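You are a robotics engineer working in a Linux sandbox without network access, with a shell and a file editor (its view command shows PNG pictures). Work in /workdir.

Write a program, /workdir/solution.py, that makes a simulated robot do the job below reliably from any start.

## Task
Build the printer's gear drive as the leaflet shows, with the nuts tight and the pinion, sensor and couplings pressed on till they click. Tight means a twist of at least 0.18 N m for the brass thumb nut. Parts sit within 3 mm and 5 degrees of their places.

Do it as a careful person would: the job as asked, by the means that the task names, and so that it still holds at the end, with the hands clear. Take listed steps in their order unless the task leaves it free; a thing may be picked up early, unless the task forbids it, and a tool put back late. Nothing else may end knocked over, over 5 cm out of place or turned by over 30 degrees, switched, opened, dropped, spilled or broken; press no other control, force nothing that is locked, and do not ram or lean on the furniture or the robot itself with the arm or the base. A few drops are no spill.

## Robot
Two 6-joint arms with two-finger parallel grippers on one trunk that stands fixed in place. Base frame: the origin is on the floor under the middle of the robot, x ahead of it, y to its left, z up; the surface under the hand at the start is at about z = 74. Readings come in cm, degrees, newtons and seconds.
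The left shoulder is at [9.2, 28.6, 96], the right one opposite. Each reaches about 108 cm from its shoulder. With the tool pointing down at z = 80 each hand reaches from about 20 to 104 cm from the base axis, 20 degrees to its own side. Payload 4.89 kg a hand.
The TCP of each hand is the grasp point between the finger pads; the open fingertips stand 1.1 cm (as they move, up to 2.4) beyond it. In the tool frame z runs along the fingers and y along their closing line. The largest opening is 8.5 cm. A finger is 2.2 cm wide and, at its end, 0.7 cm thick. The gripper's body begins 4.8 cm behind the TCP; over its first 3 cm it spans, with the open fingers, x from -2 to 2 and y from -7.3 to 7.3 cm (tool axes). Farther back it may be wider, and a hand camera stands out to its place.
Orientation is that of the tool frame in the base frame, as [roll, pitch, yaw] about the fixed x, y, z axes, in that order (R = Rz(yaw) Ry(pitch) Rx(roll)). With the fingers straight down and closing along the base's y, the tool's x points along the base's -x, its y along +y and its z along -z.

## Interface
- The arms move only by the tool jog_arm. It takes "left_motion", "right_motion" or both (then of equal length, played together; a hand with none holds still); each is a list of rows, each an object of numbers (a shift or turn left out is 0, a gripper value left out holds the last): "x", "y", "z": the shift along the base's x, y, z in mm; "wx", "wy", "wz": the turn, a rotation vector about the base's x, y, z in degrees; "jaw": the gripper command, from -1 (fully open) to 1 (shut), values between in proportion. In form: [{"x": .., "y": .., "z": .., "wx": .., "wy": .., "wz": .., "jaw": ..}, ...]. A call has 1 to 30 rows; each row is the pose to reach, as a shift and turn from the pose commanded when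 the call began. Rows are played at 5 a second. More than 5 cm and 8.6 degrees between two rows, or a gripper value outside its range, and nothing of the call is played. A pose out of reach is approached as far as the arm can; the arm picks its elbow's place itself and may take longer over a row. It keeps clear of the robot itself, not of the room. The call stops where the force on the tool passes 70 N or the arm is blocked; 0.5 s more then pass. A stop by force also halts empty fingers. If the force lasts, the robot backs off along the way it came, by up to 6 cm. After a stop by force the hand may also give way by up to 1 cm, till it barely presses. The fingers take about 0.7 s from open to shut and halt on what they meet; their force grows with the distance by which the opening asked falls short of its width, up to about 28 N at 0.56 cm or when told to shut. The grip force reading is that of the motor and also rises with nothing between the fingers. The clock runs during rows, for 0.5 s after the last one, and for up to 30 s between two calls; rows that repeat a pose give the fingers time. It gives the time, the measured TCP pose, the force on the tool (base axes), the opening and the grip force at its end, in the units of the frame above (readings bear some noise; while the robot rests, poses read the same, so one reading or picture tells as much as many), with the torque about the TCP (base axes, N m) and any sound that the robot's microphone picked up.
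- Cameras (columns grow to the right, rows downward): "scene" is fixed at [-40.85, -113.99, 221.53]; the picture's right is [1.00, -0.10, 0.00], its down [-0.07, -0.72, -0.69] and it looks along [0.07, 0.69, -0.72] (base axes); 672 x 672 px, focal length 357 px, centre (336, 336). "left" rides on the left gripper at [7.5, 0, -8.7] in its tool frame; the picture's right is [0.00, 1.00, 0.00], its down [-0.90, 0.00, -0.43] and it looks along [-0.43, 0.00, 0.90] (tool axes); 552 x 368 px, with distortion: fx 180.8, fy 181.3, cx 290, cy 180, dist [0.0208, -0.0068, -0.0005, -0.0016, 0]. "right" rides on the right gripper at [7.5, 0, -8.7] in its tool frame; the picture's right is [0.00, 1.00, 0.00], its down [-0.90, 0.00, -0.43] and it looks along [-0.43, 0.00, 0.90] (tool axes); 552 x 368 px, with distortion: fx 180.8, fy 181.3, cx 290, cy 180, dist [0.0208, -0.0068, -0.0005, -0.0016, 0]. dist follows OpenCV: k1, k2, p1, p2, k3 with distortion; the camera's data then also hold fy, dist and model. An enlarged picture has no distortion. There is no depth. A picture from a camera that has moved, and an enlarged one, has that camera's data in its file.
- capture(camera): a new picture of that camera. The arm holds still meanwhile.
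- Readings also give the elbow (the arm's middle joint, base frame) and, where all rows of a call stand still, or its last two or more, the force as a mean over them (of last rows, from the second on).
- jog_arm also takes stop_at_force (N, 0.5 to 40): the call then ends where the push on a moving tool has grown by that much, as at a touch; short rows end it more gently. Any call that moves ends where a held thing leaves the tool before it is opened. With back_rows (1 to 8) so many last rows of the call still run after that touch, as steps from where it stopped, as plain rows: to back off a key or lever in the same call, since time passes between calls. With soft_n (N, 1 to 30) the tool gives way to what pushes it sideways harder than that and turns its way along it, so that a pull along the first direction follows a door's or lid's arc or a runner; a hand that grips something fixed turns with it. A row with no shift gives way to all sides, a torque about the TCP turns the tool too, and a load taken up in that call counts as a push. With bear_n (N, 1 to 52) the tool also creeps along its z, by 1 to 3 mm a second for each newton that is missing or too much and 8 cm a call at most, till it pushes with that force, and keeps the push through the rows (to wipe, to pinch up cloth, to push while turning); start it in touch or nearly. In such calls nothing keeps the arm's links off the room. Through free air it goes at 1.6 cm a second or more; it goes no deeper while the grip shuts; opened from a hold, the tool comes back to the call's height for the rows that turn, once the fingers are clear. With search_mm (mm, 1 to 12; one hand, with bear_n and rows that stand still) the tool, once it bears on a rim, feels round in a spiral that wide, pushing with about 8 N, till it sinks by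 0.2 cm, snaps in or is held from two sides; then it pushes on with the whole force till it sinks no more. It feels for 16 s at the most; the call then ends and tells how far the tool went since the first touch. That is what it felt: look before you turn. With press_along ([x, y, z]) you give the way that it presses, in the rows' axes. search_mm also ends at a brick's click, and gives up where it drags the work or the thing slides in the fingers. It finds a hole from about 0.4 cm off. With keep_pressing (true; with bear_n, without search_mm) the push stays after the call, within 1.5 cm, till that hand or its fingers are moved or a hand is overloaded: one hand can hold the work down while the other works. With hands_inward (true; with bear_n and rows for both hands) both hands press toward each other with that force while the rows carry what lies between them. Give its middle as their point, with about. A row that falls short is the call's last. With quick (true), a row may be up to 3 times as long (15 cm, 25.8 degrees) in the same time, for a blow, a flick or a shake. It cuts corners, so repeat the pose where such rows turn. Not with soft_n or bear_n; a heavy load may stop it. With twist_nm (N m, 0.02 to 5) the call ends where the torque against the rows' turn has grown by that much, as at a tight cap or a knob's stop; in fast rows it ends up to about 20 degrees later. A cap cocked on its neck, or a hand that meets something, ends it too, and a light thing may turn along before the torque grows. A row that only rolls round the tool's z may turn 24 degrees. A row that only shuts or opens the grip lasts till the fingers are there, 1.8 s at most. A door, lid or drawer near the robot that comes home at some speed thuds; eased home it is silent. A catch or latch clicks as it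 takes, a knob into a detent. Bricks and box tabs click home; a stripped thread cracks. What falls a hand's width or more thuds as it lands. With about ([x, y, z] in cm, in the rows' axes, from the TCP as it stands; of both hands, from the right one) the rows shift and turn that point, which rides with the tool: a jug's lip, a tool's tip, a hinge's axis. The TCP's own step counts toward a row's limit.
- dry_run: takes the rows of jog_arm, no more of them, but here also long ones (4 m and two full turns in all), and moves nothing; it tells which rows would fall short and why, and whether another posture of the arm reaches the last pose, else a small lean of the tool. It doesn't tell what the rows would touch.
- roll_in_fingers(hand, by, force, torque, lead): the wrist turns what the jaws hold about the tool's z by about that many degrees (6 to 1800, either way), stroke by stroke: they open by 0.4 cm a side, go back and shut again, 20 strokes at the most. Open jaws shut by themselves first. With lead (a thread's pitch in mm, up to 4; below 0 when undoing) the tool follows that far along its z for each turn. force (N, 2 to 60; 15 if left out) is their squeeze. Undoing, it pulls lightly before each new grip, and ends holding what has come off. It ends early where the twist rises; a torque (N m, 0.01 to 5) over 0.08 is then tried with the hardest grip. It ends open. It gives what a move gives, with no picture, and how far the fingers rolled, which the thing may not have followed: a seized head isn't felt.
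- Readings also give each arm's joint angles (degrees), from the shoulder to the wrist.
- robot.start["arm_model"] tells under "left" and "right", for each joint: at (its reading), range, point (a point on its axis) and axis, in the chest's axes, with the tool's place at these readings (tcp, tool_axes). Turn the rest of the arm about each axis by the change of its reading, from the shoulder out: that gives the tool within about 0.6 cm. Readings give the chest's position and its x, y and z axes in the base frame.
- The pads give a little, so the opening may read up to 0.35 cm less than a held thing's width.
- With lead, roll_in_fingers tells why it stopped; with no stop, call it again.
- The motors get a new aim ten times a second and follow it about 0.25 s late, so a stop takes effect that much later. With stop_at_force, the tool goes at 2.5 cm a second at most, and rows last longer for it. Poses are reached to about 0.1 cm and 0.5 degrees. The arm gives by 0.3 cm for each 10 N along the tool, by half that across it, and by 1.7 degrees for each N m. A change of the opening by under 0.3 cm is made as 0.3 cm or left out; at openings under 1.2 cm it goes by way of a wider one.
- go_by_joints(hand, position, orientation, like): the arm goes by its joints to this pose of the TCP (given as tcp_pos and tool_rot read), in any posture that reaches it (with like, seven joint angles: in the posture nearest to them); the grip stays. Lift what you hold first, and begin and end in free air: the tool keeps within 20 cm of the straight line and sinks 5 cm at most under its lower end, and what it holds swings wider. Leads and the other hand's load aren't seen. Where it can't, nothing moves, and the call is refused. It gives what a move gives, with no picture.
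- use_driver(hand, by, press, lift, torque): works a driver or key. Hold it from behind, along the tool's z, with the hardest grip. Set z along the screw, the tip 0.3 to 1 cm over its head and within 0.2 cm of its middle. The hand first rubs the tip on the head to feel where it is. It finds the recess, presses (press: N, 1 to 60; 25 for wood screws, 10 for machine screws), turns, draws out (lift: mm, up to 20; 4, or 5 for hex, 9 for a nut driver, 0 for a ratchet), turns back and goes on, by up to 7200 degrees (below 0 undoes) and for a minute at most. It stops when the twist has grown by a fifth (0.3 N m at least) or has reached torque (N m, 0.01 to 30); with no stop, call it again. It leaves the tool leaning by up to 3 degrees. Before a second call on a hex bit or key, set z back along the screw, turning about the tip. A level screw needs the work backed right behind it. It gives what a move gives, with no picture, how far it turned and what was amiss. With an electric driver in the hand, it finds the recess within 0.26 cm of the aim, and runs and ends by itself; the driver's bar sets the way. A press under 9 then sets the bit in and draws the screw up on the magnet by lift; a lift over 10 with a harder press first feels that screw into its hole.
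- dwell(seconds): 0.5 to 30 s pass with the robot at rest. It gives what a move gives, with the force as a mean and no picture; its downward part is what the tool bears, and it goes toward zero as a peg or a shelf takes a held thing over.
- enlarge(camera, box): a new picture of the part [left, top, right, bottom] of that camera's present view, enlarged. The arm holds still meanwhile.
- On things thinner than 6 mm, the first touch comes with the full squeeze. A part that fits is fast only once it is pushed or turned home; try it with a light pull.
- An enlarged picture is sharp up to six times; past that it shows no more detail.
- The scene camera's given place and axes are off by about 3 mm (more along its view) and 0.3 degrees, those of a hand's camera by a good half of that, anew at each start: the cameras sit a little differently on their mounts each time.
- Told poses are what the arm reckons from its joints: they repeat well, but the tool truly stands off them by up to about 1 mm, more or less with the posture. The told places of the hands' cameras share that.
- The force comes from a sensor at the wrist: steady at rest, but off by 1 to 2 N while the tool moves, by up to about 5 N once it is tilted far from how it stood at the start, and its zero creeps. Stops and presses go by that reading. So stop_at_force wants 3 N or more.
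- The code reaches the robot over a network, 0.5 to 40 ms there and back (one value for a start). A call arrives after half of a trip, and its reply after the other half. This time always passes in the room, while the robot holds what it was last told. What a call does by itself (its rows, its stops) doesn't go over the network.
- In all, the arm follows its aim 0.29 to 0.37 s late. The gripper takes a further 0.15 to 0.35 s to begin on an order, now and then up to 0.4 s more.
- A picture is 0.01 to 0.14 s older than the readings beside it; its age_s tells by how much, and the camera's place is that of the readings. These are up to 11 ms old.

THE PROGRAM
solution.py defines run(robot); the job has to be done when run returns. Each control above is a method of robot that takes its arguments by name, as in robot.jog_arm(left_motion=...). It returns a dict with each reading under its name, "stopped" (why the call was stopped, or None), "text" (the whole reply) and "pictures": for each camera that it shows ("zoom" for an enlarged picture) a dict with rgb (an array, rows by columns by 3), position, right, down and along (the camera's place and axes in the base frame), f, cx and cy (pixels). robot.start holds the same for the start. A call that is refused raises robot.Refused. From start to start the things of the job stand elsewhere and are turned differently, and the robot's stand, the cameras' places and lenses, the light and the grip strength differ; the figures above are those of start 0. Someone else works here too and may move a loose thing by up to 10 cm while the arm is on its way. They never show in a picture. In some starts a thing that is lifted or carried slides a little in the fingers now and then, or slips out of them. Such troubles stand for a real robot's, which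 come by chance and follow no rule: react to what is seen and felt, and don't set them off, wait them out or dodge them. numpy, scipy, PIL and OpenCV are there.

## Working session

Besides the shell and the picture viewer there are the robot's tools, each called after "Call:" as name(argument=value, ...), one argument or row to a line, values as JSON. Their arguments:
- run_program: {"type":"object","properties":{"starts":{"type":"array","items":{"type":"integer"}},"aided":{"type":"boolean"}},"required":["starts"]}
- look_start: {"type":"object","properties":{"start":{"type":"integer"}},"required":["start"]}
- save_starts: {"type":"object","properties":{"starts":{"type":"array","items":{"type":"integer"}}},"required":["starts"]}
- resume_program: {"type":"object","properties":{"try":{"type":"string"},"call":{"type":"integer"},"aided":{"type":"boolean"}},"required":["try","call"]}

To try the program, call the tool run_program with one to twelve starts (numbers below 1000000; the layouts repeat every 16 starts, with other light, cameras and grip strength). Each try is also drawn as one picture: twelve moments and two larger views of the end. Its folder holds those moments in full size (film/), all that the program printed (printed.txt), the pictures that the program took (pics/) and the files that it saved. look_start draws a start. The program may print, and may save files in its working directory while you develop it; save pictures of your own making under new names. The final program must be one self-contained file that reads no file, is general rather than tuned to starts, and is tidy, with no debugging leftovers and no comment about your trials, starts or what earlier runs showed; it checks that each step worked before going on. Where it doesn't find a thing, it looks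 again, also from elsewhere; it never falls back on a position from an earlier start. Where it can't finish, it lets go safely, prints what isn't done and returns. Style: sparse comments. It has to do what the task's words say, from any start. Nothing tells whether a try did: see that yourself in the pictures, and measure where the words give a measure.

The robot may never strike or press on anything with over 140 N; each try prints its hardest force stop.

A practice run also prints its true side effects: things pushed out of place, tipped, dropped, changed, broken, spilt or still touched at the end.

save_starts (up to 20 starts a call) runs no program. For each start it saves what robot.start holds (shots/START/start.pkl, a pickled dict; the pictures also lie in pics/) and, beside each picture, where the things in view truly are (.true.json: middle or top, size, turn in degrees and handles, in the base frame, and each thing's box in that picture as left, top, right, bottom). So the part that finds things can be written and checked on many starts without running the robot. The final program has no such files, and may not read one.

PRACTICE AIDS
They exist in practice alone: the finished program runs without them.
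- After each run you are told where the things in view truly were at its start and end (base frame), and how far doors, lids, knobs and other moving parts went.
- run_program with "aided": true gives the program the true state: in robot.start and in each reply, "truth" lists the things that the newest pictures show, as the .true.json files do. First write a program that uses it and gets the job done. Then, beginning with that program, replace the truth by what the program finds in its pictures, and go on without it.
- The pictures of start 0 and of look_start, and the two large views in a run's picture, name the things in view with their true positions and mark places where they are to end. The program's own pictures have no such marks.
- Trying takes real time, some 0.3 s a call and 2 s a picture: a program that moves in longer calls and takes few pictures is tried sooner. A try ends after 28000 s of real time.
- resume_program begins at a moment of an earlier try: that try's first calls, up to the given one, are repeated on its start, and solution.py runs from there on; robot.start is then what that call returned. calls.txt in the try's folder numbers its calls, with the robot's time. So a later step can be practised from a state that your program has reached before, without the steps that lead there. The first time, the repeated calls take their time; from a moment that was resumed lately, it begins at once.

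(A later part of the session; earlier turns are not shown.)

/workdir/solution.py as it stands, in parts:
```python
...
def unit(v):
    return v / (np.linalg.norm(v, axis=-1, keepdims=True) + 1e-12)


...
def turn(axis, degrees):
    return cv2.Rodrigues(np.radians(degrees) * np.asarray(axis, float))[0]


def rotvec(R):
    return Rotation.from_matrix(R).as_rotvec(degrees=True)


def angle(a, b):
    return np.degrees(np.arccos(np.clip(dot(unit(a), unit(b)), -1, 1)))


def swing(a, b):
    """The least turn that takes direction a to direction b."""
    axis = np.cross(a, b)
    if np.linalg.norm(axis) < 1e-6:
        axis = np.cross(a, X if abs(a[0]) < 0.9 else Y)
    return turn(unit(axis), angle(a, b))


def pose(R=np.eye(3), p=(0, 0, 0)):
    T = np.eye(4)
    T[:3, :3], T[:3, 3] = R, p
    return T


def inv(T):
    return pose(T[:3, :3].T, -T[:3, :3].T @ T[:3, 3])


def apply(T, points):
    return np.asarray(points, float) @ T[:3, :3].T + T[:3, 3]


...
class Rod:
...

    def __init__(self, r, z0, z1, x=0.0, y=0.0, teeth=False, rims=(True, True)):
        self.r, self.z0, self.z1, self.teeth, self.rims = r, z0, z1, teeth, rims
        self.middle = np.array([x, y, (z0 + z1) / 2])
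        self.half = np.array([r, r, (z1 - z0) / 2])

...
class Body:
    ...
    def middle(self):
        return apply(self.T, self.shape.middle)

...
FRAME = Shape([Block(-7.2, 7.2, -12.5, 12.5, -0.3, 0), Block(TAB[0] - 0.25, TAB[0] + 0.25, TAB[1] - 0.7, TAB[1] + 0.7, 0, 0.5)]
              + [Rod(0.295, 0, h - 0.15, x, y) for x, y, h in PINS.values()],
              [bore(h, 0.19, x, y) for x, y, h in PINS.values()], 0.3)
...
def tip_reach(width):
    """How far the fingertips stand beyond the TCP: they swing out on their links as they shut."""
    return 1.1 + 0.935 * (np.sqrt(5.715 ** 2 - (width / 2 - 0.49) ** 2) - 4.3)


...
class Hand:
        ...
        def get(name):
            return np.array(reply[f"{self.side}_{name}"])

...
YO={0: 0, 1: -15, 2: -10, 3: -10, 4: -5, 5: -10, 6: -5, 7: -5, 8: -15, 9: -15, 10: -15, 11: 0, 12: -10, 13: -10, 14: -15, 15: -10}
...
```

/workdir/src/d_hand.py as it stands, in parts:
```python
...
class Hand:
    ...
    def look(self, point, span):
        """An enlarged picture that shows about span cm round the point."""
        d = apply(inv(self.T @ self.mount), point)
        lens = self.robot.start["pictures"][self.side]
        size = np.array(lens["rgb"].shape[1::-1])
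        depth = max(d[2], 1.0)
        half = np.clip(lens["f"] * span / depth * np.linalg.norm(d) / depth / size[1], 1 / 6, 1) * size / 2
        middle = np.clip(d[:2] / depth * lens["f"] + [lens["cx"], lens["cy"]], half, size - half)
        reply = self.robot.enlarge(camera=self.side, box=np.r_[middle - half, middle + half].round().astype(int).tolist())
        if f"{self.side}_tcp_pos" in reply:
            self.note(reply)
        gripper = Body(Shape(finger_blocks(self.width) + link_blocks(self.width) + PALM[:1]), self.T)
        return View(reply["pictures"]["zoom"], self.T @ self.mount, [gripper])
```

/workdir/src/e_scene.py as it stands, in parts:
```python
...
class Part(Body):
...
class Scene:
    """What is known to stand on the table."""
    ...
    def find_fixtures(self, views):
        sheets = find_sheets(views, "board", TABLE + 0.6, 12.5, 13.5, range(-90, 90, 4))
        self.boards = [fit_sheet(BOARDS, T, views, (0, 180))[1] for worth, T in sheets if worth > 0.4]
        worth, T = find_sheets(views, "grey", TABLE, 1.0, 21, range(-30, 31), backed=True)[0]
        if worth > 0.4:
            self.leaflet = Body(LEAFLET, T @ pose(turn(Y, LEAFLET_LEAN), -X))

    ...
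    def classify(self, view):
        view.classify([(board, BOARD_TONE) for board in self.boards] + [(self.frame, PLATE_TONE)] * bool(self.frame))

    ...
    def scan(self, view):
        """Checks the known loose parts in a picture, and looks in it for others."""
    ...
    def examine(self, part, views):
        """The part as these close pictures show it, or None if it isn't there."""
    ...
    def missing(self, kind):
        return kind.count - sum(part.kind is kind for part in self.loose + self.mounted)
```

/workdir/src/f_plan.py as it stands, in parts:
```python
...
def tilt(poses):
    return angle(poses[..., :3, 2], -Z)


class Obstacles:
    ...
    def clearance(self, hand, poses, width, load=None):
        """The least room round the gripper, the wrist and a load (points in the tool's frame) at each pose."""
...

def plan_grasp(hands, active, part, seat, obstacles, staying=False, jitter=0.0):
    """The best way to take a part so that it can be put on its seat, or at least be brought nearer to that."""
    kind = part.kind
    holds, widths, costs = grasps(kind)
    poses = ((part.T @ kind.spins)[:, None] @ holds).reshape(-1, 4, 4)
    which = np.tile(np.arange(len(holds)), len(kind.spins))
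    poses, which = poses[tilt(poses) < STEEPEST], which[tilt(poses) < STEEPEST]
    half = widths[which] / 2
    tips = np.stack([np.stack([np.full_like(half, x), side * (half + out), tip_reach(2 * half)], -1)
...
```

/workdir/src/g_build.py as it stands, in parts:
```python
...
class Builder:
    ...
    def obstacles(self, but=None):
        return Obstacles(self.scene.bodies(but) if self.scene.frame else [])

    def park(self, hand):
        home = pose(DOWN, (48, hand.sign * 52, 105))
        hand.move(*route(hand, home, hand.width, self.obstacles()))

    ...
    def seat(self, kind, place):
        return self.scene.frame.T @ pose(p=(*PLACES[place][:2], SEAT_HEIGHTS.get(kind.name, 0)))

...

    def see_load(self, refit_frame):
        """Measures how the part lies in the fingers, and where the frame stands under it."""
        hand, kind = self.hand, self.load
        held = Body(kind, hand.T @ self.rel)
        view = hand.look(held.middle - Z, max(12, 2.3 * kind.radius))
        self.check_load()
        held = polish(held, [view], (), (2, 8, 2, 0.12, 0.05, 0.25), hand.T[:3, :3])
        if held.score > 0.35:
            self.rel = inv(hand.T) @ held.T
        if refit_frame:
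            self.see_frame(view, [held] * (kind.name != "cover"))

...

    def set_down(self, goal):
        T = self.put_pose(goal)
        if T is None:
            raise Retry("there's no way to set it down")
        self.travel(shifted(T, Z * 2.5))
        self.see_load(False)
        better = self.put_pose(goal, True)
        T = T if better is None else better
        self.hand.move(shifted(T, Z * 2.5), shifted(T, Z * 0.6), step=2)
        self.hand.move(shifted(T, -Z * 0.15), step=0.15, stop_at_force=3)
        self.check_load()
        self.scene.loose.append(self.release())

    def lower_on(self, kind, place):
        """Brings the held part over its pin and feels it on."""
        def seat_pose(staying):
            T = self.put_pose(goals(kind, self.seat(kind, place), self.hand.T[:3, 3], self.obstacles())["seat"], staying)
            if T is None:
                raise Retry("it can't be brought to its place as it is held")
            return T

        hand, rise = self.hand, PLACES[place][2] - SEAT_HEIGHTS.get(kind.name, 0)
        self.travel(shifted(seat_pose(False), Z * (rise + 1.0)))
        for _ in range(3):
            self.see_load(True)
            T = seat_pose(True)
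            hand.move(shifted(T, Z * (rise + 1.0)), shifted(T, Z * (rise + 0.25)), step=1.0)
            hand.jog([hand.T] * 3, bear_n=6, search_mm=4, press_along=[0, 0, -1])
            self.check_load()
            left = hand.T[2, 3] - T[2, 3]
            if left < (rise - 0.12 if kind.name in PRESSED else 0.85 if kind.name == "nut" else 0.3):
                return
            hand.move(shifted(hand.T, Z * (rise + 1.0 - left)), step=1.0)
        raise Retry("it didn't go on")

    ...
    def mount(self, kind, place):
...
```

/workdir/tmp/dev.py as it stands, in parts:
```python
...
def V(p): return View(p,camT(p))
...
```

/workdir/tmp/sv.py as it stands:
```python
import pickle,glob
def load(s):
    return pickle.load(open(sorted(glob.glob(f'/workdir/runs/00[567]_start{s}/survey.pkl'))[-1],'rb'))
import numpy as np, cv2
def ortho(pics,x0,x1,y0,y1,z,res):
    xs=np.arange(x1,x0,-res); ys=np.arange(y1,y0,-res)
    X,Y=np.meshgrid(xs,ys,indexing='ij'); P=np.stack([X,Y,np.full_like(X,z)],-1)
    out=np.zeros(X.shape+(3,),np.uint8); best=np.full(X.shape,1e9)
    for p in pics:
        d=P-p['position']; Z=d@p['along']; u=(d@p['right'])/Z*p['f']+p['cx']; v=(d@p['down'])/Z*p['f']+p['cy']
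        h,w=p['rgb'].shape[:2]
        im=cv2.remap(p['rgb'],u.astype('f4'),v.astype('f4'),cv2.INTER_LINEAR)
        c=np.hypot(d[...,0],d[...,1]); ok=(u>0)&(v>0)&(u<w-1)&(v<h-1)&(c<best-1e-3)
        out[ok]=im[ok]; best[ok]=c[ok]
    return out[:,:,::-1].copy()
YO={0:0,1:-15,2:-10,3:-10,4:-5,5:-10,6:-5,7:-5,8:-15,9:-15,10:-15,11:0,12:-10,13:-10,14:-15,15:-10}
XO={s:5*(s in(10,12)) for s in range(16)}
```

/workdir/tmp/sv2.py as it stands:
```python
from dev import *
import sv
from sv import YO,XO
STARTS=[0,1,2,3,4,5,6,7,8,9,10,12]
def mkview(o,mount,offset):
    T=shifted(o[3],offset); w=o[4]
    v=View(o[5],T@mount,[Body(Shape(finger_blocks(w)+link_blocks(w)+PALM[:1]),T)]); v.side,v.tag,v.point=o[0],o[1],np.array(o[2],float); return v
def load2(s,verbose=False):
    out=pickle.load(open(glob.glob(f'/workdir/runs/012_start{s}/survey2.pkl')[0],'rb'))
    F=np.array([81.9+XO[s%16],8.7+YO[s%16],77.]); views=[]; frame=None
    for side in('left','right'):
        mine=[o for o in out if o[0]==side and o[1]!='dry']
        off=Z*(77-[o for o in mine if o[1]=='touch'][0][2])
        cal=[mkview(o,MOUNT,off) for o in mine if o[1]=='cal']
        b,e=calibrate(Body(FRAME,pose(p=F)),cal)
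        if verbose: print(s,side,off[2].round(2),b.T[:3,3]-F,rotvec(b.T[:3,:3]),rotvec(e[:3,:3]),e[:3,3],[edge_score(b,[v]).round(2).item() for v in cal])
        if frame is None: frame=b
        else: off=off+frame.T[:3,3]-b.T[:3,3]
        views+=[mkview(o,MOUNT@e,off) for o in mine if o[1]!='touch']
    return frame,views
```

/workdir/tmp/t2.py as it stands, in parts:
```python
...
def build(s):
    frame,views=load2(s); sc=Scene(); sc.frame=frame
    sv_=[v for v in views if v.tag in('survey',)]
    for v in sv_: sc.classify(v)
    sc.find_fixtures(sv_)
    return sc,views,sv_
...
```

```bash
cd /workdir; cat > tmp/debug.py <<'E'


import os, pickle, time, traceback
_log = open("log.txt", "w", buffering=1); _dump = open("states.pkl", "wb"); _T0 = time.time(); _B = []; _N = [0, 0.0]
def say(*a): print(f"[{_N[0]} {_N[1]:.0f}s {time.time() - _T0:.0f}r]", *a, file=_log)
def _f(v, n=2): return np.round(np.asarray(v, float), n).tolist()
def _desc(p): return f"{p.shape.name} {_f(p.middle)} tilt {angle(p.axis, Z):.0f} sc {getattr(p, 'score', 0):.2f}"
class _Robot:
    def __init__(self, r): self.r, self.start, self.Refused = r, r.start, r.Refused
    def __getattr__(self, name):
        def call(**k):
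            rep = getattr(self.r, name)(**k); _N[0] += 1; _N[1] = rep.get("time_s", _N[1])
            side = "left" if "left_motion" in k or k.get("hand") == "left" else "right"
            extra = [l for l in rep["text"].split("\n") if not l.startswith(("left_", "right_", "chest", "time_s")) and "joints allow" not in l]
            opts = {a: b for a, b in k.items() if not a.endswith("_motion") and a != "press_along"}
            if name != "enlarge" and (extra or opts):
                say("    ", name, side, opts, _f(rep[side + "_tcp_pos"]), "F", _f(rep[side + "_force"], 1), "Tz", rep[side + "_torque"][2], "w", rep[side + "_width"], " | ".join(extra).replace("the commanded pose", "tcp")[:400])
            return rep
        return call
def _wrap(owner, name, after=None, before=None):
    old = getattr(owner, name) if isinstance(owner, type) else owner[name]
    def new(*a, **k):
        if before: before(*a, **k)
        t = time.process_time()
        try: out = old(*a, **k)
        except (Retry, Stuck) as e:
            if not getattr(e, "said", 0): say("!!", name, e); e.said = 1
            raise
        if after: after(out, time.process_time() - t, *a, **k)
        return out
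    setattr(owner, name, new) if isinstance(owner, type) else owner.__setitem__(name, new)
def _state(view, dt, hand, point, span):
    b = _B[0]; sc = b.scene; P = lambda ps: [(p.kind.name, p.T, p.score) for p in ps]
    pickle.dump(dict(n=_N[0], side=hand.side, tool=hand.T, width=hand.width, T=view.T, f=view.f, c=view.centre, point=point, span=span, frame=sc.frame and sc.frame.T, loose=P(sc.loose), mounted=P(sc.mounted),
                     boards=[(BOARDS.index(x.shape), x.T) for x in sc.boards], leaflet=sc.leaflet and sc.leaflet.T, load=b.load and b.load.name, rel=b.rel), _dump); _dump.flush()
_wrap(Hand, "look", _state)
_wrap(Builder, "__init__", lambda o, dt, b, r: _B.append(b))
_wrap(Builder, "prepare", lambda o, dt, b: say("prepared", _f(b.scene.frame.T[:3, 3]), [_f(h.offset) for h in b.hands], "missing", [(k.name, b.scene.missing(k)) for k in KINDS.values() if b.scene.missing(k)], f"cpu {dt:.0f}"))
_wrap(Builder, "mount", None, lambda b, k, p: say("==", k.name, p))
_wrap(Scene, "examine", lambda o, dt, s, p, v: say("  examine", len(v), _desc(o) if o else "GONE " + _desc(p), f"cpu {dt:.1f}"))
_wrap(globals(), "plan_grasp", lambda o, dt, *a: say("  plan", o and (o.hand.side, o.goal.name, f"cost {o.cost:.2f} w {o.width} tilt {tilt(o.T):.0f} lean {tilt(inv(o.rel)):.0f} tip {_f(apply(inv(o.rel), Z * tip_reach(o.width)))}"), f"cpu {dt:.1f}"))
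_rel = [None]
_wrap(Builder, "see_load", lambda o, dt, b, r: say("  load", f"w {b.held_width}", _f(apply(b.rel, b.load.middle) - apply(_rel[0], b.load.middle)), _f(rotvec(b.rel[:3, :3] @ _rel[0][:3, :3].T), 1)), lambda b, r: _rel.__setitem__(0, b.rel))
_wrap(Builder, "see_frame", lambda o, dt, b, *a: say("  frame", _f(b.scene.frame.T[:2, 3]), _f(rotvec(b.scene.frame.T[:3, :3])[2]), f"sc {o:.2f}"))
_wrap(Builder, "release", lambda o, dt, b: say("  released", _f(apply(inv(b.scene.frame.T), o.T[:3, 3])), f"tilt {angle(o.axis, Z):.0f}"))
_wrap(Builder, "verify", lambda o, dt, b, k, p: say("  verified", _f(b.verdict[0]), _f(b.verdict[1])))
for _n in ("pick", "lower_on", "press", "set_down", "find", "travel", "inspect"): _wrap(Builder, _n)
_run = run
def run(robot):
    try: _run(_Robot(robot))
    except Exception: say(traceback.format_exc()); print(traceback.format_exc()[-600:])
    import resource; say("end cpu", round(time.process_time()), "MB", resource.getrusage(0).ru_maxrss // 1024)
E
cat > build.sh <<'E'
#!/bin/bash
# ./build.sh -> final; ./build.sh tmp/debug.py [more.py] -> with hooks
cd /workdir; cat src/[a-y]_*.py "$@" > solution.py; python3 -m py_compile solution.py && wc -l solution.py
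E
cat > tmp/mkscenes.py <<'E'
from t2 import *
out={}
for s in range(16):
    if s in STARTS:
        sc,views,sv_=build(s)
        for v in sv_: sc.scan(v)
        for v in views:
            if v.tag=='close':
                near=[p for p in sc.loose if np.linalg.norm(p.middle-v.point)<2.5]
                if near: sc.examine(near[0],[v])
                else: sc.scan(v)
    else:
        vs=[V(p) for p in sv.load(s)[0]]; sc=Scene()
        for v in vs: v.classify()
        sc.frame=Body(FRAME,pose(p=(81.9+XO[s],8.7+YO[s],77))); sc.find_fixtures(vs)
        for v in vs: sc.scan(v)
        print(s,[(p.kind.name,round(float(p.score),2),round(angle(p.axis,Z))) for p in sc.loose])
    truth=sv.load(s)[1]
    L=[]
    for k in KINDS.values():
        for p in sorted([p for p in sc.loose if p.kind is k],key=lambda p:-p.score)[:k.count]:
            o=min(truth,key=lambda o:np.linalg.norm(p.middle-o['centre']))
            if k.name in o['name'] and np.linalg.norm(p.middle-o['centre'])<2.5:
                if o['tilt']==0: p.T=pose(turn(Z,np.degrees(np.arctan2(p.T[1,0],p.T[0,0]))),(*(o['centre'][:2]),o['foot_top_z'][0]))
                if k.name=='idler' and s==10: p.T=pose(swing(Z,unit(Z+.384*unit(p.axis*[1,1,0]))),p.T[:3,3]); p.T[:3,3]+=np.array(o['centre'])-p.middle-Z*.3
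            L.append((k.name,p.T))
    print(s,len(L))
    out[s]=dict(frame=sc.frame.T,boards=[(BOARDS.index(b.shape),b.T) for b in sc.boards],leaflet=sc.leaflet and sc.leaflet.T,loose=L)
pickle.dump(out,open('scenes.pkl','wb'))
E
cat > tmp/fake.py <<'E'
"""Offline logic test: perfect perception, kinematic robot."""
from dev import *
import time,sys
scenes=pickle.load(open('/workdir/tmp/scenes.pkl','rb'))
class Fake:
    class Refused(Exception): pass
    def __init__(self,s):
        self.start=pickle.load(open(f'/workdir/shots/{s}/start.pkl','rb')); self.r=dict(self.start); self.rows=0; self.worst=9
    def jog_arm(self,**k):
        side='left' if 'left_motion' in k else 'right'; rows=k[side+'_motion']; h=B.left if side=='left' else B.right
        assert 1<=len(rows)<=30; prev=np.zeros(6); Ts=[]
        for r in rows:
            v=np.array([r[a] for a in('x','y','z','wx','wy','wz')]); assert np.linalg.norm((v-prev)[:3])<=50
            R=Rotation.from_rotvec(v[3:],degrees=True); assert (R*Rotation.from_rotvec(prev[3:],degrees=True).inv()).magnitude()<np.radians(8.6); prev=v
            Ts.append(pose(R.as_matrix()@h.T[:3,:3],h.T[:3,3]+v[:3]/10))
        T=Ts[-1]; self.rows+=len(rows)+2.5
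        if 'search_mm' in k: T=T.copy(); T[2,3]-=(T@B.rel)[2,3]-77-SEAT_HEIGHTS.get(B.load.name,0)-(2.7 if (T@B.rel)[2,2]<0 else 0)-(.1 if (T@B.rel)[2,2]<0 and B.load.name=='sleeve' else 0)
        g=B.obstacles().clearance(h,np.array(Ts),B.held_width if B.load else min(h.width,LASTW[0]))
        if g.min()<0.0 and not PICKING[0]: print('      COLL',g.min().round(2),Ts[g.argmin()][:3,3])
        self.r[side+'_tcp_pos']=T[:3,3]; self.r[side+'_tool_rot']=Rotation.from_matrix(T[:3,:3]).as_euler('xyz',degrees=True)
        if 'jaw' in rows[-1]: self.r[side+'_width']=(1-rows[-1]['jaw'])*4.27 or LASTW[0]
        PICKING[0]='stop_at_force' in k or PICKING[0] and not B.load
        self.r['text']='click'; self.r['stopped']=None; return dict(self.r)
    def roll_in_fingers(self,**k): return dict(self.r,stopped='torque asked')
LASTW=[1.2]; PICKING=[False]
_pg=plan_grasp
def plan_grasp(*a):
    t=time.time(); o=_pg(*a); p=a[2]
    if o: LASTW[0]=o.width
    if a[5] or not o:
        if not o or o.cost>2.6 or time.time()-t>1 or VERB: print('   ',p.kind.name,p.middle.round(1),round(angle(p.axis,Z)),o and (o.hand.side,o.goal.name,f"cost {o.cost:.2f} w {o.width} tilt {tilt(o.T):.0f} lean {tilt(inv(o.rel)):.0f} tip {apply(inv(o.rel), Z * tip_reach(o.width)).round(2)} gap {a[4].clearance(o.hand,o.T[None],o.width)[0]:.2f}"),round(time.time()-t,1))
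    PICKING[0]=bool(a[5])
    return o
import dev; dev.plan_grasp=plan_grasp
Hand.look=lambda h,p,s:None
Scene.examine=lambda s,p,v:p
Scene.scan=lambda s,v:None
Builder.see_load=lambda b,r:None
def verify(b,k,place): b.scene.mounted.append(Part(Body(k,b.seat(k,place))))
Builder.verify=verify
VERB='-v' in sys.argv
for s in [int(a) for a in sys.argv[1:] if a!='-v'] or range(16):
    d=scenes[s]; rb=Fake(s); B=Builder(rb); sc=B.scene; t=time.time()
    sc.frame=Body(FRAME,d['frame']); sc.boards=[Body(BOARDS[i],T) for i,T in d['boards']]; sc.leaflet=d['leaflet'] is not None and Body(LEAFLET,d['leaflet'])
    sc.loose=[Part(Body(KINDS[n],T)) for n,T in d['loose']]
    B.park(B.left); B.park(B.right); print('layout',s)
    for n,p in STEPS:
        if not any(q.kind.name==n for q in sc.loose): print('    none',n); continue
        try: B.mount(KINDS[n],p)
        except Stuck as e: print('STUCK',e)
    print('  rows time',round(rb.rows/5),'cpu',round(time.time()-t))
E
cd tmp; python3 mkscenes.py; python3 fake.py 0 -v
```

```text
0 20
1 20
2 20
3 20
4 20
5 20
6 20
7 20
8 20
9 20
10 20Traceback (most recent call last):
  File "/workdir/tmp/mkscenes.py", line 13, in <module>
    vs=[V(p) for p in sv.load(s)[0]]; sc=Scene()
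        ~^^^
  File "/workdir/tmp/dev.py", line 7, in V
    def V(p): return View(p,camT(p))
                            ~~~~^^^
  File "/workdir/tmp/dev.py", line 6, in camT
    M=np.c_[p['right'],p['down'],p['along']]; u,_,v=np.linalg.svd(M); return pose(u@v,p['position'])
            ~^^^^^^^^^
TypeError: string indices must be integers, not 'str'
Traceback (most recent call last):
  File "/workdir/tmp/fake.py", line 4, in <module>
    scenes=pickle.load(open('/workdir/tmp/scenes.pkl','rb'))
                       ~~~~^^^^^^^^^^^^^^^^^^^^^^^^^^^^^^^^
FileNotFoundError: [Errno 2] No such file or directory: '/workdir/tmp/scenes.pkl'
```

```bash
cd /workdir/tmp; python3 -c "
import sv
v=sv.load(11)[0]; print(type(v),len(v)); 
for k in v: print(k if isinstance(k,str) else type(k), list(v[k])[:12] if isinstance(v,dict) else '')
" | cut -c1-200 | head -5
```

```text
<class 'dict'> 6
L0 ['full', 'tcp', 'zoom']
L1 ['full', 'tcp', 'zoom']
P ['full', 'tcp', 'zoom']
R0 ['full', 'tcp', 'zoom']
```

```bash
cd /workdir/tmp; sed -i "s/vs=\[V(p) for p in sv.load(s)\[0\]\]/vs=[V(p) for o in sv.load(s)[0].values() for p in (o['zoom'] if isinstance(o['zoom'],list) else [o['zoom']])]/" mkscenes.py; python3 mkscenes.py; python3 fake.py 0 -v
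```

```text
0 20
1 20
2 20
3 20
4 20
5 20
6 20
7 20
8 20
9 20
10 20
11 [('drum', 0.81, 2), ('relay', 0.8, 4), ('clutch', 0.87, 5), ('bridge', 0.46, 2), ('fuser', 0.86, 1), ('step', 0.84, 1), ('reduction', 0.58, 4), ('main', 0.85, 2), ('idler', 0.85, 1), ('coupling', 0.56, 75), ('coupling', 0.55, 76), ('sensor', 0.68, 90), ('pinion', 0.61, 103), ('nut', 0.87, 0), ('nut', 0.85, 1), ('sleeve', 0.65, 63), ('sleeve', 0.76, 3), ('sleeve', 0.81, 0), ('cover', 0.64, 1), ('coupling', 0.64, 76), ('nut', 0.82, 3), ('coupling', 0.91, 0), ('coupling', 0.94, 0), ('coupling', 0.64, 104), ('sleeve', 0.85, 0)]
11 20
12 20
13 [('drum', 0.84, 2), ('relay', 0.83, 3), ('clutch', 0.83, 2), ('main', 0.74, 3), ('fuser', 0.87, 1), ('step', 0.84, 0), ('reduction', 0.84, 1), ('idler', 0.58, 13), ('bridge', 0.87, 1), ('sleeve', 0.66, 61), ('sensor', 0.64, 91), ('nut', 0.86, 1), ('nut', 0.87, 1), ('sleeve', 0.89, 1), ('sleeve', 0.86, 2), ('sleeve', 0.86, 1), ('cover', 0.75, 1), ('pinion', 0.82, 91), ('coupling', 0.54, 74), ('nut', 0.81, 0), ('coupling', 0.54, 74), ('coupling', 0.89, 1), ('coupling', 0.88, 1)]
13 20
14 [('drum', 0.8, 2), ('clutch', 0.81, 1), ('bridge', 0.82, 2), ('main', 0.59, 2), ('relay', 0.87, 7), ('reduction', 0.85, 2), ('coupling', 0.56, 74), ('idler', 0.8, 2), ('coupling', 0.48, 0), ('coupling', 0.51, 1), ('nut', 0.88, 1), ('nut', 0.88, 1), ('coupling', 0.84, 0), ('sleeve', 0.89, 0), ('sleeve', 0.84, 0), ('cover', 0.76, 0), ('fuser', 0.54, 58), ('step', 0.63, 16), ('sensor', 0.68, 91), ('pinion', 0.69, 101), ('coupling', 0.86, 1), ('nut', 0.84, 1), ('sleeve', 0.78, 0)]
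14 20
15 [('drum', 0.83, 2), ('clutch', 0.83, 3), ('bridge', 0.86, 0), ('main', 0.61, 2), ('relay', 0.82, 6), ('step', 0.86, 0), ('reduction', 0.83, 16), ('fuser', 0.88, 1), ('idler', 0.86, 18), ('coupling', 0.5, 90), ('coupling', 0.51, 76), ('nut', 0.79, 2), ('cover', 0.67, 1), ('coupling', 0.5, 89), ('sensor', 0.55, 91), ('coupling', 0.61, 90), ('sleeve', 0.78, 1), ('nut', 0.81, 4), ('coupling', 0.85, 1), ('pinion', 0.63, 91), ('sleeve', 0.74, 76), ('coupling', 0.83, 2), ('sleeve', 0.72, 0), ('nut', 0.82, 1)]
15 20
layout 0
    sensor [ 77.4 -35.1  74.9] 108 ('right', 'stand', 'cost 8.13 w 2.6 tilt 48 lean 60 tip [0.48 0.   1.31] gap 0.35') 0.2
    sensor [58. -0. 75.] 0 ('left', 'seat', 'cost 0.67 w 1.2 tilt 0 lean 0 tip [0.  0.  0.8] gap 0.65') 0.1
    pinion [ 82.3 -35.3  74.8] 95 None 0.1
    pinion [ 82.3 -35.3  74.8] 95 None 0.0
pinion for pinion: it can't be gripped as it lies
    pinion [ 82.3 -35.3  74.8] 95 None 0.0
    pinion [ 82.3 -35.3  74.8] 95 None 0.0
pinion for pinion: it can't be gripped as it lies
    pinion [ 82.3 -35.3  74.8] 95 None 0.0
    pinion [ 82.3 -35.3  74.8] 95 None 0.0
pinion for pinion: it can't be gripped as it lies
    pinion [ 82.3 -35.3  74.8] 95 None 0.0
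    pinion [ 82.3 -35.3  74.8] 95 None 0.0
pinion for pinion: it can't be gripped as it lies
    pinion [ 82.3 -35.3  74.8] 95 None 0.0
    pinion [ 82.3 -35.3  74.8] 95 None 0.0
pinion for pinion: it can't be gripped as it lies
    pinion [ 82.3 -35.3  74.8] 95 None 0.0
    pinion [ 82.3 -35.3  74.8] 95 None 0.0
pinion for pinion: it can't be gripped as it lies
    pinion [ 82.3 -35.3  74.8] 95 None 0.0
    pinion [ 82.3 -35.3  74.8] 95 None 0.0
pinion for pinion: it can't be gripped as it lies
    pinion [ 82.3 -35.3  74.8] 95 None 0.0
    pinion [ 82.3 -35.3  74.8] 95 None 0.0
pinion for pinion: it can't be gripped as it lies
    pinion [ 82.3 -35.3  74.8] 95 None 0.0
    pinion [ 82.3 -35.3  74.8] 95 None 0.0
pinion for pinion: it can't be gripped as it lies
STUCK the pinion couldn't be fitted
    idler [69.8 53.  75.9] 14 ('left', 'seat', 'cost 0.53 w 1.2 tilt 14 lean 0 tip [0.  0.  1.4] gap 1.52') 0.1
    main [80.  35.3 75.9] 0 ('left', 'seat', 'cost 0.84 w 1.2 tilt 0 lean 0 tip [0.  0.  1.9] gap 1.28') 0.1
    drum [73.  29.4 75.9] 0 ('left', 'seat', 'cost 0.49 w 1.2 tilt 0 lean 0 tip [0.  0.  1.3] gap 0.81') 0.1
    step [82.3 25.7 75.9] 0 ('left', 'seat', 'cost 0.84 w 1.2 tilt 0 lean 0 tip [0.  0.  1.9] gap 0.35') 0.1
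    bridge [71.4 44.9 75.9] 0 ('left', 'seat', 'cost 0.96 w 1.2 tilt 0 lean 0 tip [0.  0.  1.9] gap 0.80') 0.1
    reduction [90.1 42.  75.9] 0 ('left', 'seat', 'cost 0.88 w 1.2 tilt 0 lean 0 tip [0.  0.  1.9] gap 1.68') 0.1
    clutch [73.  38.2 75.9] 0 ('left', 'seat', 'cost 0.85 w 1.2 tilt 0 lean 0 tip [0.  0.  1.9] gap 1.08') 0.0
    fuser [84.7 44.9 75.9] 0 ('left', 'seat', 'cost 0.85 w 1.2 tilt 0 lean 0 tip [0.  0.  1.9] gap 1.85') 0.1
    relay [91.3 51.3 75.9] 0 ('left', 'seat', 'cost 1.18 w 1.2 tilt 0 lean 0 tip [-0.3  0.   1.9] gap 1.85') 0.1
    sleeve [ 75.2 -20.8  76. ] 0 ('left', 'seat', 'cost 2.14 w 1.4 tilt 10 lean 10 tip [0.02 0.   1.6 ] gap 0.53') 0.2
    sleeve [ 76.7 -28.4  76. ] 0 ('right', 'seat', 'cost 1.07 w 1.4 tilt 0 lean 0 tip [0.  0.  1.4] gap 1.31') 0.2
    sleeve [ 77.5 -11.8  76. ] 0 ('right', 'seat', 'cost 0.36 w 1.4 tilt 0 lean 0 tip [0.  0.  1.6] gap 0.35') 0.1
    cover [ 87.4 -20.8  76.6] 0 ('right', 'seat', 'cost 1.19 w 0.6 tilt 0 lean 0 tip [-1.11 -1.5   0.9 ] gap 1.61') 0.2
    nut [ 71.6 -10.   75.4] 0 ('left', 'seat', 'cost 0.99 w 2.6 tilt 0 lean 0 tip [0.  0.  0.4] gap 0.31') 0.1
    nut [ 51.7 -11.7  74.8] 0 ('right', 'seat', 'cost 1.60 w 2.6 tilt 0 lean 0 tip [0.  0.  0.4] gap 0.40') 0.1
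    nut [ 57.7 -24.2  74.8] 0 ('right', 'seat', 'cost 0.80 w 2.6 tilt 0 lean 0 tip [0.  0.  0.4] gap 0.40') 0.0
    coupling [ 71.4 -21.9  75.4] 0 ('left', 'seat', 'cost 2.35 w 1.8 tilt 0 lean 0 tip [-0.6  0.   0.5] gap 0.41') 0.1
    coupling [ 61.7 -30.3  74.8] 0 ('right', 'seat', 'cost 2.68 w 1.8 tilt 10 lean 10 tip [-0.09  0.    0.52] gap 0.33') 0.1
  rows time 446 cpu 17
```

```bash
cd /workdir/tmp; python3 fake.py 2>&1 | grep -v "can't be gripped" | uniq | cut -c1-200 | awk '!(/None/ && seen[$1 $2 $3]++)'
```

```text
layout 0
    sensor [ 77.4 -35.1  74.9] 108 ('right', 'stand', 'cost 8.13 w 2.6 tilt 48 lean 60 tip [0.48 0.   1.31] gap 0.35') 0.2
    pinion [ 82.3 -35.3  74.8] 95 None 0.1
STUCK the pinion couldn't be fitted
    coupling [ 61.7 -30.3  74.8] 0 ('right', 'seat', 'cost 2.68 w 1.8 tilt 10 lean 10 tip [-0.09  0.    0.52] gap 0.33') 0.1
  rows time 446 cpu 17
layout 1
    sensor [ 77.4 -47.1  75.2] 89 ('right', 'stand', 'cost 7.77 w 2.6 tilt 29 lean 60 tip [0.33 0.   1.57] gap 0.32') 0.0
    pinion [ 76.2 -42.8  75.4] 89 None 0.6
STUCK the pinion couldn't be fitted
    step [92.6 13.8 75.9] 0 ('left', 'seat', 'cost 3.11 w 1.2 tilt 10 lean 10 tip [-0.08  0.    2.17] gap 1.32') 0.1
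  rows time 421 cpu 23
layout 2
    sensor [ 79.9 -25.9  75.2] 90 ('right', 'stand', 'cost 9.15 w 2.6 tilt 30 lean 60 tip [0.16 0.   2.17] gap 0.06') 0.3
    pinion [ 81.8 -44.7  75.4] 95 None 0.4
STUCK the pinion couldn't be fitted
    step [89.7 15.8 75.9] 0 ('left', 'seat', 'cost 2.63 w 1.2 tilt 0 lean 0 tip [-0.9  0.   1.9] gap 1.66') 0.1
    reduction [94.6 30.2 76. ] 14 ('left', 'seat', 'cost 3.51 w 1.2 tilt 7 lean 20 tip [0.12 0.   2.31] gap 2.00') 0.0
    sleeve [ 78.6 -21.3  76. ] 0 ('left', 'seat', 'cost 3.15 w 1.4 tilt 20 lean 20 tip [0.28 0.   1.87] gap 0.37') 0.2
    sleeve [ 88.5 -16.2  74.8] 90 ('right', 'stand', 'cost 8.24 w 1.4 tilt 31 lean 60 tip [0.12 0.   1.45] gap 0.14') 0.8
    coupling [ 63.3 -28.1  74.8] 0 ('right', 'seat', 'cost 2.87 w 1.8 tilt 10 lean 10 tip [0.2  0.   0.58] gap 0.38') 0.3
  rows time 458 cpu 26
layout 3
    sensor [ 77.5 -44.9  74.6] 93 ('right', 'stand', 'cost 8.71 w 2.6 tilt 33 lean 60 tip [0.31 0.   1.91] gap 0.07') 0.1
    pinion [ 78.  -40.5  75.4] 95 ('right', 'stand', 'cost 8.40 w 1.2 tilt 50 lean 45 tip [0.35 0.   1.2 ] gap 0.22') 0.2
    coupling [ 62.1 -46.8  74.8] 0 ('right', 'seat', 'cost 2.86 w 1.8 tilt 10 lean 10 tip [0.2  0.   0.58] gap 0.38') 0.3
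  rows time 472 cpu 14
layout 4
    sensor [ 74.8 -35.7  75.2] 89 ('right', 'stand', 'cost 7.33 w 2.6 tilt 29 lean 60 tip [0.33 0.   1.57] gap 0.35') 0.0
    pinion [ 76.1 -26.1  75.5] 91 ('right', 'stand', 'cost 8.14 w 1.2 tilt 46 lean 45 tip [0.35 0.   1.2 ] gap 0.21') 0.6
    sleeve [ 77.7 -41.6  74.7] 95 ('right', 'stand', 'cost 8.32 w 1.4 tilt 25 lean 120 tip [-0.08  0.    0.99] gap 0.21') 0.0
    coupling [ 68.  -34.8  74.8] 0 ('right', 'seat', 'cost 3.90 w 1.8 tilt 10 lean 10 tip [-0.7   0.    0.52] gap 0.33') 0.2
  rows time 492 cpu 14
layout 5
    sensor [ 74.7 -36.4  75.2] 92 ('right', 'stand', 'cost 7.56 w 2.6 tilt 32 lean 60 tip [0.48 0.   1.31] gap 0.40') 0.1
    pinion [ 82.4 -45.7  74.9] 92 ('right', 'stand', 'cost 8.47 w 1.2 tilt 47 lean 45 tip [-0.35  0.    1.2 ] gap 0.21') 0.0
    sleeve [ 81.3 -15.   74.7] 85 ('right', 'stand', 'cost 8.74 w 1.4 tilt 35 lean 120 tip [-0.23  0.    1.25] gap 0.12') 1.6
    sleeve [ 78.  -46.9  74.8] 90 ('right', 'stand', 'cost 8.76 w 1.4 tilt 31 lean 120 tip [-0.1   0.    1.33] gap 0.12') 0.0
    coupling [ 70.1 -33.9  75.4] 0 ('right', 'seat', 'cost 2.91 w 1.8 tilt 10 lean 10 tip [-0.11  0.    0.62] gap 0.35') 0.4
    coupling [ 71.8 -45.   74.9] 91 ('right', 'stand', 'cost 9.70 w 1.8 tilt 61 lean 30 tip [-0.4   0.    0.69] gap 0.09') 0.5
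      COLL -0.01 [64.61  -0.802 76.63 ]
  rows time 535 cpu 23
layout 6
    sensor [ 74.  -37.9  75.2] 95 ('right', 'stand', 'cost 7.70 w 2.6 tilt 35 lean 60 tip [0.48 0.   1.31] gap 0.33') 0.2
    pinion [ 72.7 -32.7  75.4] 95 ('right', 'stand', 'cost 8.81 w 1.2 tilt 58 lean 38 tip [-0.52  0.    1.15] gap 0.15') 0.0
    coupling [ 63.7 -30.9  74.8] 0 ('right', 'seat', 'cost 4.21 w 1.8 tilt 10 lean 10 tip [-0.41  0.    0.57] gap 0.38') 0.1
  rows time 469 cpu 15
layout 7
    sensor [ 73.  -34.5  75.2] 94 ('right', 'stand', 'cost 8.26 w 2.6 tilt 34 lean 60 tip [0.48 0.   1.31] gap 0.37') 0.1
    pinion [ 85.8 -15.9  75.4] 89 None 0.3
STUCK the pinion couldn't be fitted
  rows time 454 cpu 21
layout 8
    pinion [ 73.6 -34.4  75.5] 91 ('right', 'stand', 'cost 8.34 w 1.2 tilt 46 lean 45 tip [0.35 0.   1.2 ] gap 0.19') 0.0
    step [83.9 11.8 75.9] 0 ('right', 'seat', 'cost 3.20 w 1.2 tilt 10 lean 10 tip [-0.08  0.    2.17] gap 1.87') 0.1
    clutch [67.5 26.1 75.5] 91 ('left', 'stand', 'cost 7.29 w 2.8 tilt 32 lean 60 tip [-0.21  0.    1.27] gap 0.49') 0.0
  rows time 454 cpu 13
layout 9
    sensor [ 75.6 -49.   75.2] 89 ('right', 'stand', 'cost 7.40 w 2.6 tilt 29 lean 60 tip [0.33 0.   1.57] gap 0.34') 0.0
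    pinion [ 78.7 -40.7  75.4] 94 ('right', 'stand', 'cost 8.37 w 1.2 tilt 56 lean 38 tip [-0.43  0.    1.03] gap 0.28') 0.0
    step [89.1 16.6 75.9] 0 ('left', 'seat', 'cost 3.41 w 1.2 tilt 10 lean 10 tip [-0.08  0.    2.17] gap 0.94') 0.1
    sleeve [ 85.1 -19.7  74.7] 89 ('right', 'stand', 'cost 8.83 w 1.4 tilt 32 lean 120 tip [-0.23  0.    1.25] gap 0.13') 0.7
  rows time 477 cpu 16
layout 10
    sensor [ 78.4 -41.5  75.2] 90 ('right', 'stand', 'cost 8.18 w 2.6 tilt 30 lean 60 tip [0.33 0.   1.57] gap 0.29') 0.1
    pinion [ 79.2 -46.6  75.5] 92 ('right', 'stand', 'cost 8.77 w 1.2 tilt 41 lean 52 tip [0.31 0.   1.38] gap 0.21') 0.1
    idler [99.4 28.7 75.5] 21 ('left', 'stand', 'cost 6.13 w 1.2 tilt 18 lean 38 tip [0.46 0.   1.84] gap 0.75') 0.1
    main [86.4 23.2 75.9] 0 ('left', 'seat', 'cost 3.29 w 1.2 tilt 10 lean 10 tip [-0.06  0.    2.08] gap 1.19') 0.1
    step [95.4 18.9 75.9] 0 ('left', 'seat', 'cost 4.36 w 1.2 tilt 20 lean 20 tip [0.12 0.   2.31] gap 1.90') 0.1
    bridge [75.9 36.  75.9] 0 ('left', 'seat', 'cost 3.93 w 1.2 tilt 10 lean 10 tip [-0.08  0.    2.17] gap 1.95') 0.3
    reduction [88.7 33.8 75.9] 0 ('left', 'seat', 'cost 2.90 w 1.2 tilt 10 lean 10 tip [-0.06  0.    2.08] gap 0.91') 0.1
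    fuser [82.3 38.  75.6] 50 ('left', 'seat', 'cost 3.33 w 1.2 tilt 41 lean 10 tip [-0.08  0.    2.17] gap 0.91') 0.0
    nut [ 76.6 -25.   75.4] 0 ('left', 'seat', 'cost 3.95 w 2.6 tilt 20 lean 20 tip [0.35 0.   0.79] gap 0.38') 0.1
    coupling [ 62.6 -32.6  74.8] 0 ('right', 'seat', 'cost 3.38 w 1.8 tilt 10 lean 10 tip [-0.09  0.    0.52] gap 0.33') 0.4
  rows time 515 cpu 19
layout 11
    sensor [ 73.7 -26.2  75.1] 90 ('right', 'stand', 'cost 7.37 w 2.6 tilt 30 lean 60 tip [0.2 0.  1.5] gap 0.31') 0.0
    pinion [ 78.9 -32.   75.5] 103 None 0.1
STUCK the pinion couldn't be fitted
  rows time 442 cpu 14
layout 12
    sensor [ 82.4 -40.8  75.7] 2 ('right', 'stand', 'cost 5.27 w 1.2 tilt 2 lean 0 tip [0. 0. 1.] gap 0.90') 0.1
    sensor [66.   0.  74.9] 0 ('right', 'stand', 'cost 4.32 w 1.2 tilt 0 lean 0 tip [0.  0.  0.8] gap 0.65') 0.2
STUCK the sensor couldn't be fitted
    pinion [ 83.5 -37.2  75.5] 88 ('right', 'stand', 'cost 8.30 w 1.2 tilt 44 lean 45 tip [0.35 0.   1.2 ] gap 0.24') 0.0
    idler [100.2  38.3  75.8] 14 ('left', 'seat', 'cost 4.19 w 1.2 tilt 6 lean 20 tip [-0.52  0.    1.43] gap 1.24') 0.1
    main [86.1 34.4 75.9] 0 ('left', 'seat', 'cost 2.70 w 1.2 tilt 10 lean 10 tip [-0.06  0.    2.08] gap 0.84') 0.1
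    step [93.  34.4 75.9] 0 ('left', 'seat', 'cost 4.06 w 1.2 tilt 10 lean 10 tip [-0.37  0.    2.12] gap 1.88') 0.1
    bridge [78.  37.  75.9] 0 ('left', 'seat', 'cost 2.98 w 1.2 tilt 10 lean 10 tip [-0.08  0.    2.17] gap 1.23') 0.1
    fuser [85.3 45.1 75.4] 47 ('left', 'seat', 'cost 3.04 w 1.2 tilt 42 lean 10 tip [0.23 0.   2.13] gap 0.42') 0.1
    sleeve [ 79.  -32.2  76. ] 0 ('right', 'stand', 'cost 4.99 w 1.4 tilt 0 lean 0 tip [0.  0.  1.5] gap 1.47') 0.1
    sleeve [ 83.1 -27.8  76. ] 0 ('right', 'stand', 'cost 5.19 w 1.4 tilt 0 lean 0 tip [0.  0.  1.6] gap 0.40') 0.3
    sleeve [ 89.9 -15.   74.7] 92 ('right', 'stand', 'cost 8.99 w 1.4 tilt 33 lean 60 tip [0.25 0.   1.53] gap 0.12') 0.5
    nut [ 82.3 -17.9  75.4] 0 ('right', 'stand', 'cost 5.36 w 2.6 tilt 0 lean 0 tip [0.  0.  0.4] gap 0.34') 1.2
    nut [ 76.6 -25.8  75.4] 0 ('left', 'seat', 'cost 4.10 w 2.6 tilt 20 lean 20 tip [0.35 0.   0.79] gap 0.38') 0.1
    coupling [ 68.  -39.6  74.8] 0 ('right', 'stand', 'cost 5.45 w 1.8 tilt 0 lean 0 tip [0.  0.  0.4] gap 0.40') 0.0
    coupling [ 63.1 -29.6  74.8] 0 ('right', 'stand', 'cost 5.51 w 1.8 tilt 0 lean 0 tip [0.  0.  0.4] gap 0.40') 0.0
    coupling [ 62.  -10.   74.7] 0 ('left', 'stand', 'cost 5.05 w 1.8 tilt 0 lean 0 tip [0.  0.  0.5] gap 0.35') 0.1
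    coupling [58.   0.  74.7] 0 ('left', 'stand', 'cost 4.87 w 1.8 tilt 0 lean 0 tip [0.  0.  0.5] gap 0.35') 0.1
STUCK the coupling couldn't be fitted
  rows time 844 cpu 29
layout 13
    sensor [ 79.1 -44.1  75.1] 91 ('right', 'stand', 'cost 8.32 w 2.6 tilt 46 lean 45 tip [-0.59  0.    1.01] gap 0.39') 0.6
    pinion [ 83.2 -45.8  74.8] 91 ('right', 'stand', 'cost 9.45 w 1.2 tilt 47 lean 45 tip [-0.35  0.    1.2 ] gap 0.19') 0.2
    step [87.7 14.9 75.9] 0 ('left', 'seat', 'cost 2.62 w 1.2 tilt 0 lean 0 tip [-0.9  0.   1.9] gap 0.74') 0.2
    coupling [ 65.1 -33.   74.8] 0 ('right', 'seat', 'cost 2.86 w 1.8 tilt 10 lean 10 tip [0.2  0.   0.58] gap 0.38') 0.3
  rows time 462 cpu 16
layout 14
    sensor [ 75.5 -49.2  75.2] 91 ('right', 'stand', 'cost 7.58 w 2.6 tilt 31 lean 60 tip [0.18 0.   1.83] gap 0.38') 0.0
    pinion [ 77.3 -45.5  75.5] 101 ('right', 'stand', 'cost 9.04 w 1.2 tilt 49 lean 52 tip [0.31 0.   1.38] gap 0.16') 0.4
    step [88.5  9.9 75.9] 0 ('right', 'seat', 'cost 4.04 w 1.2 tilt 20 lean 20 tip [0.12 0.   2.31] gap 1.18') 0.1
    fuser [99.   7.7 75.6] 58 None 0.4
STUCK the fuser couldn't be fitted
  rows time 451 cpu 21
layout 15
    sensor [ 73.7 -39.6  75.2] 91 ('right', 'stand', 'cost 7.62 w 2.6 tilt 31 lean 60 tip [0.33 0.   1.57] gap 0.35') 0.0
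    pinion [ 72.6 -43.5  75.5] 91 ('right', 'stand', 'cost 8.20 w 1.2 tilt 46 lean 45 tip [0.35 0.   1.2 ] gap 0.28') 0.1
    step [87.6 17.3 75.9] 0 ('left', 'seat', 'cost 2.61 w 1.2 tilt 0 lean 0 tip [-0.9  0.   1.9] gap 1.99') 0.2
    reduction [94.3 27.8 75.9] 16 ('left', 'seat', 'cost 3.54 w 1.2 tilt 4 lean 20 tip [0.12 0.   2.31] gap 2.00') 0.0
    sleeve [ 85.1 -16.4  75.4] 0 ('right', 'seat', 'cost 2.04 w 1.4 tilt 10 lean 10 tip [0.02 0.   1.6 ] gap 0.67') 1.8
    nut [ 71.6 -25.8  75.4] 0 ('left', 'seat', 'cost 2.82 w 2.6 tilt 10 lean 10 tip [0.21 0.   0.52] gap 0.40') 0.1
    coupling [ 72.3 -31.3  75.4] 0 ('right', 'seat', 'cost 2.70 w 1.8 tilt 10 lean 10 tip [0.22 0.   0.48] gap 0.35') 0.3
  rows time 477 cpu 22
```

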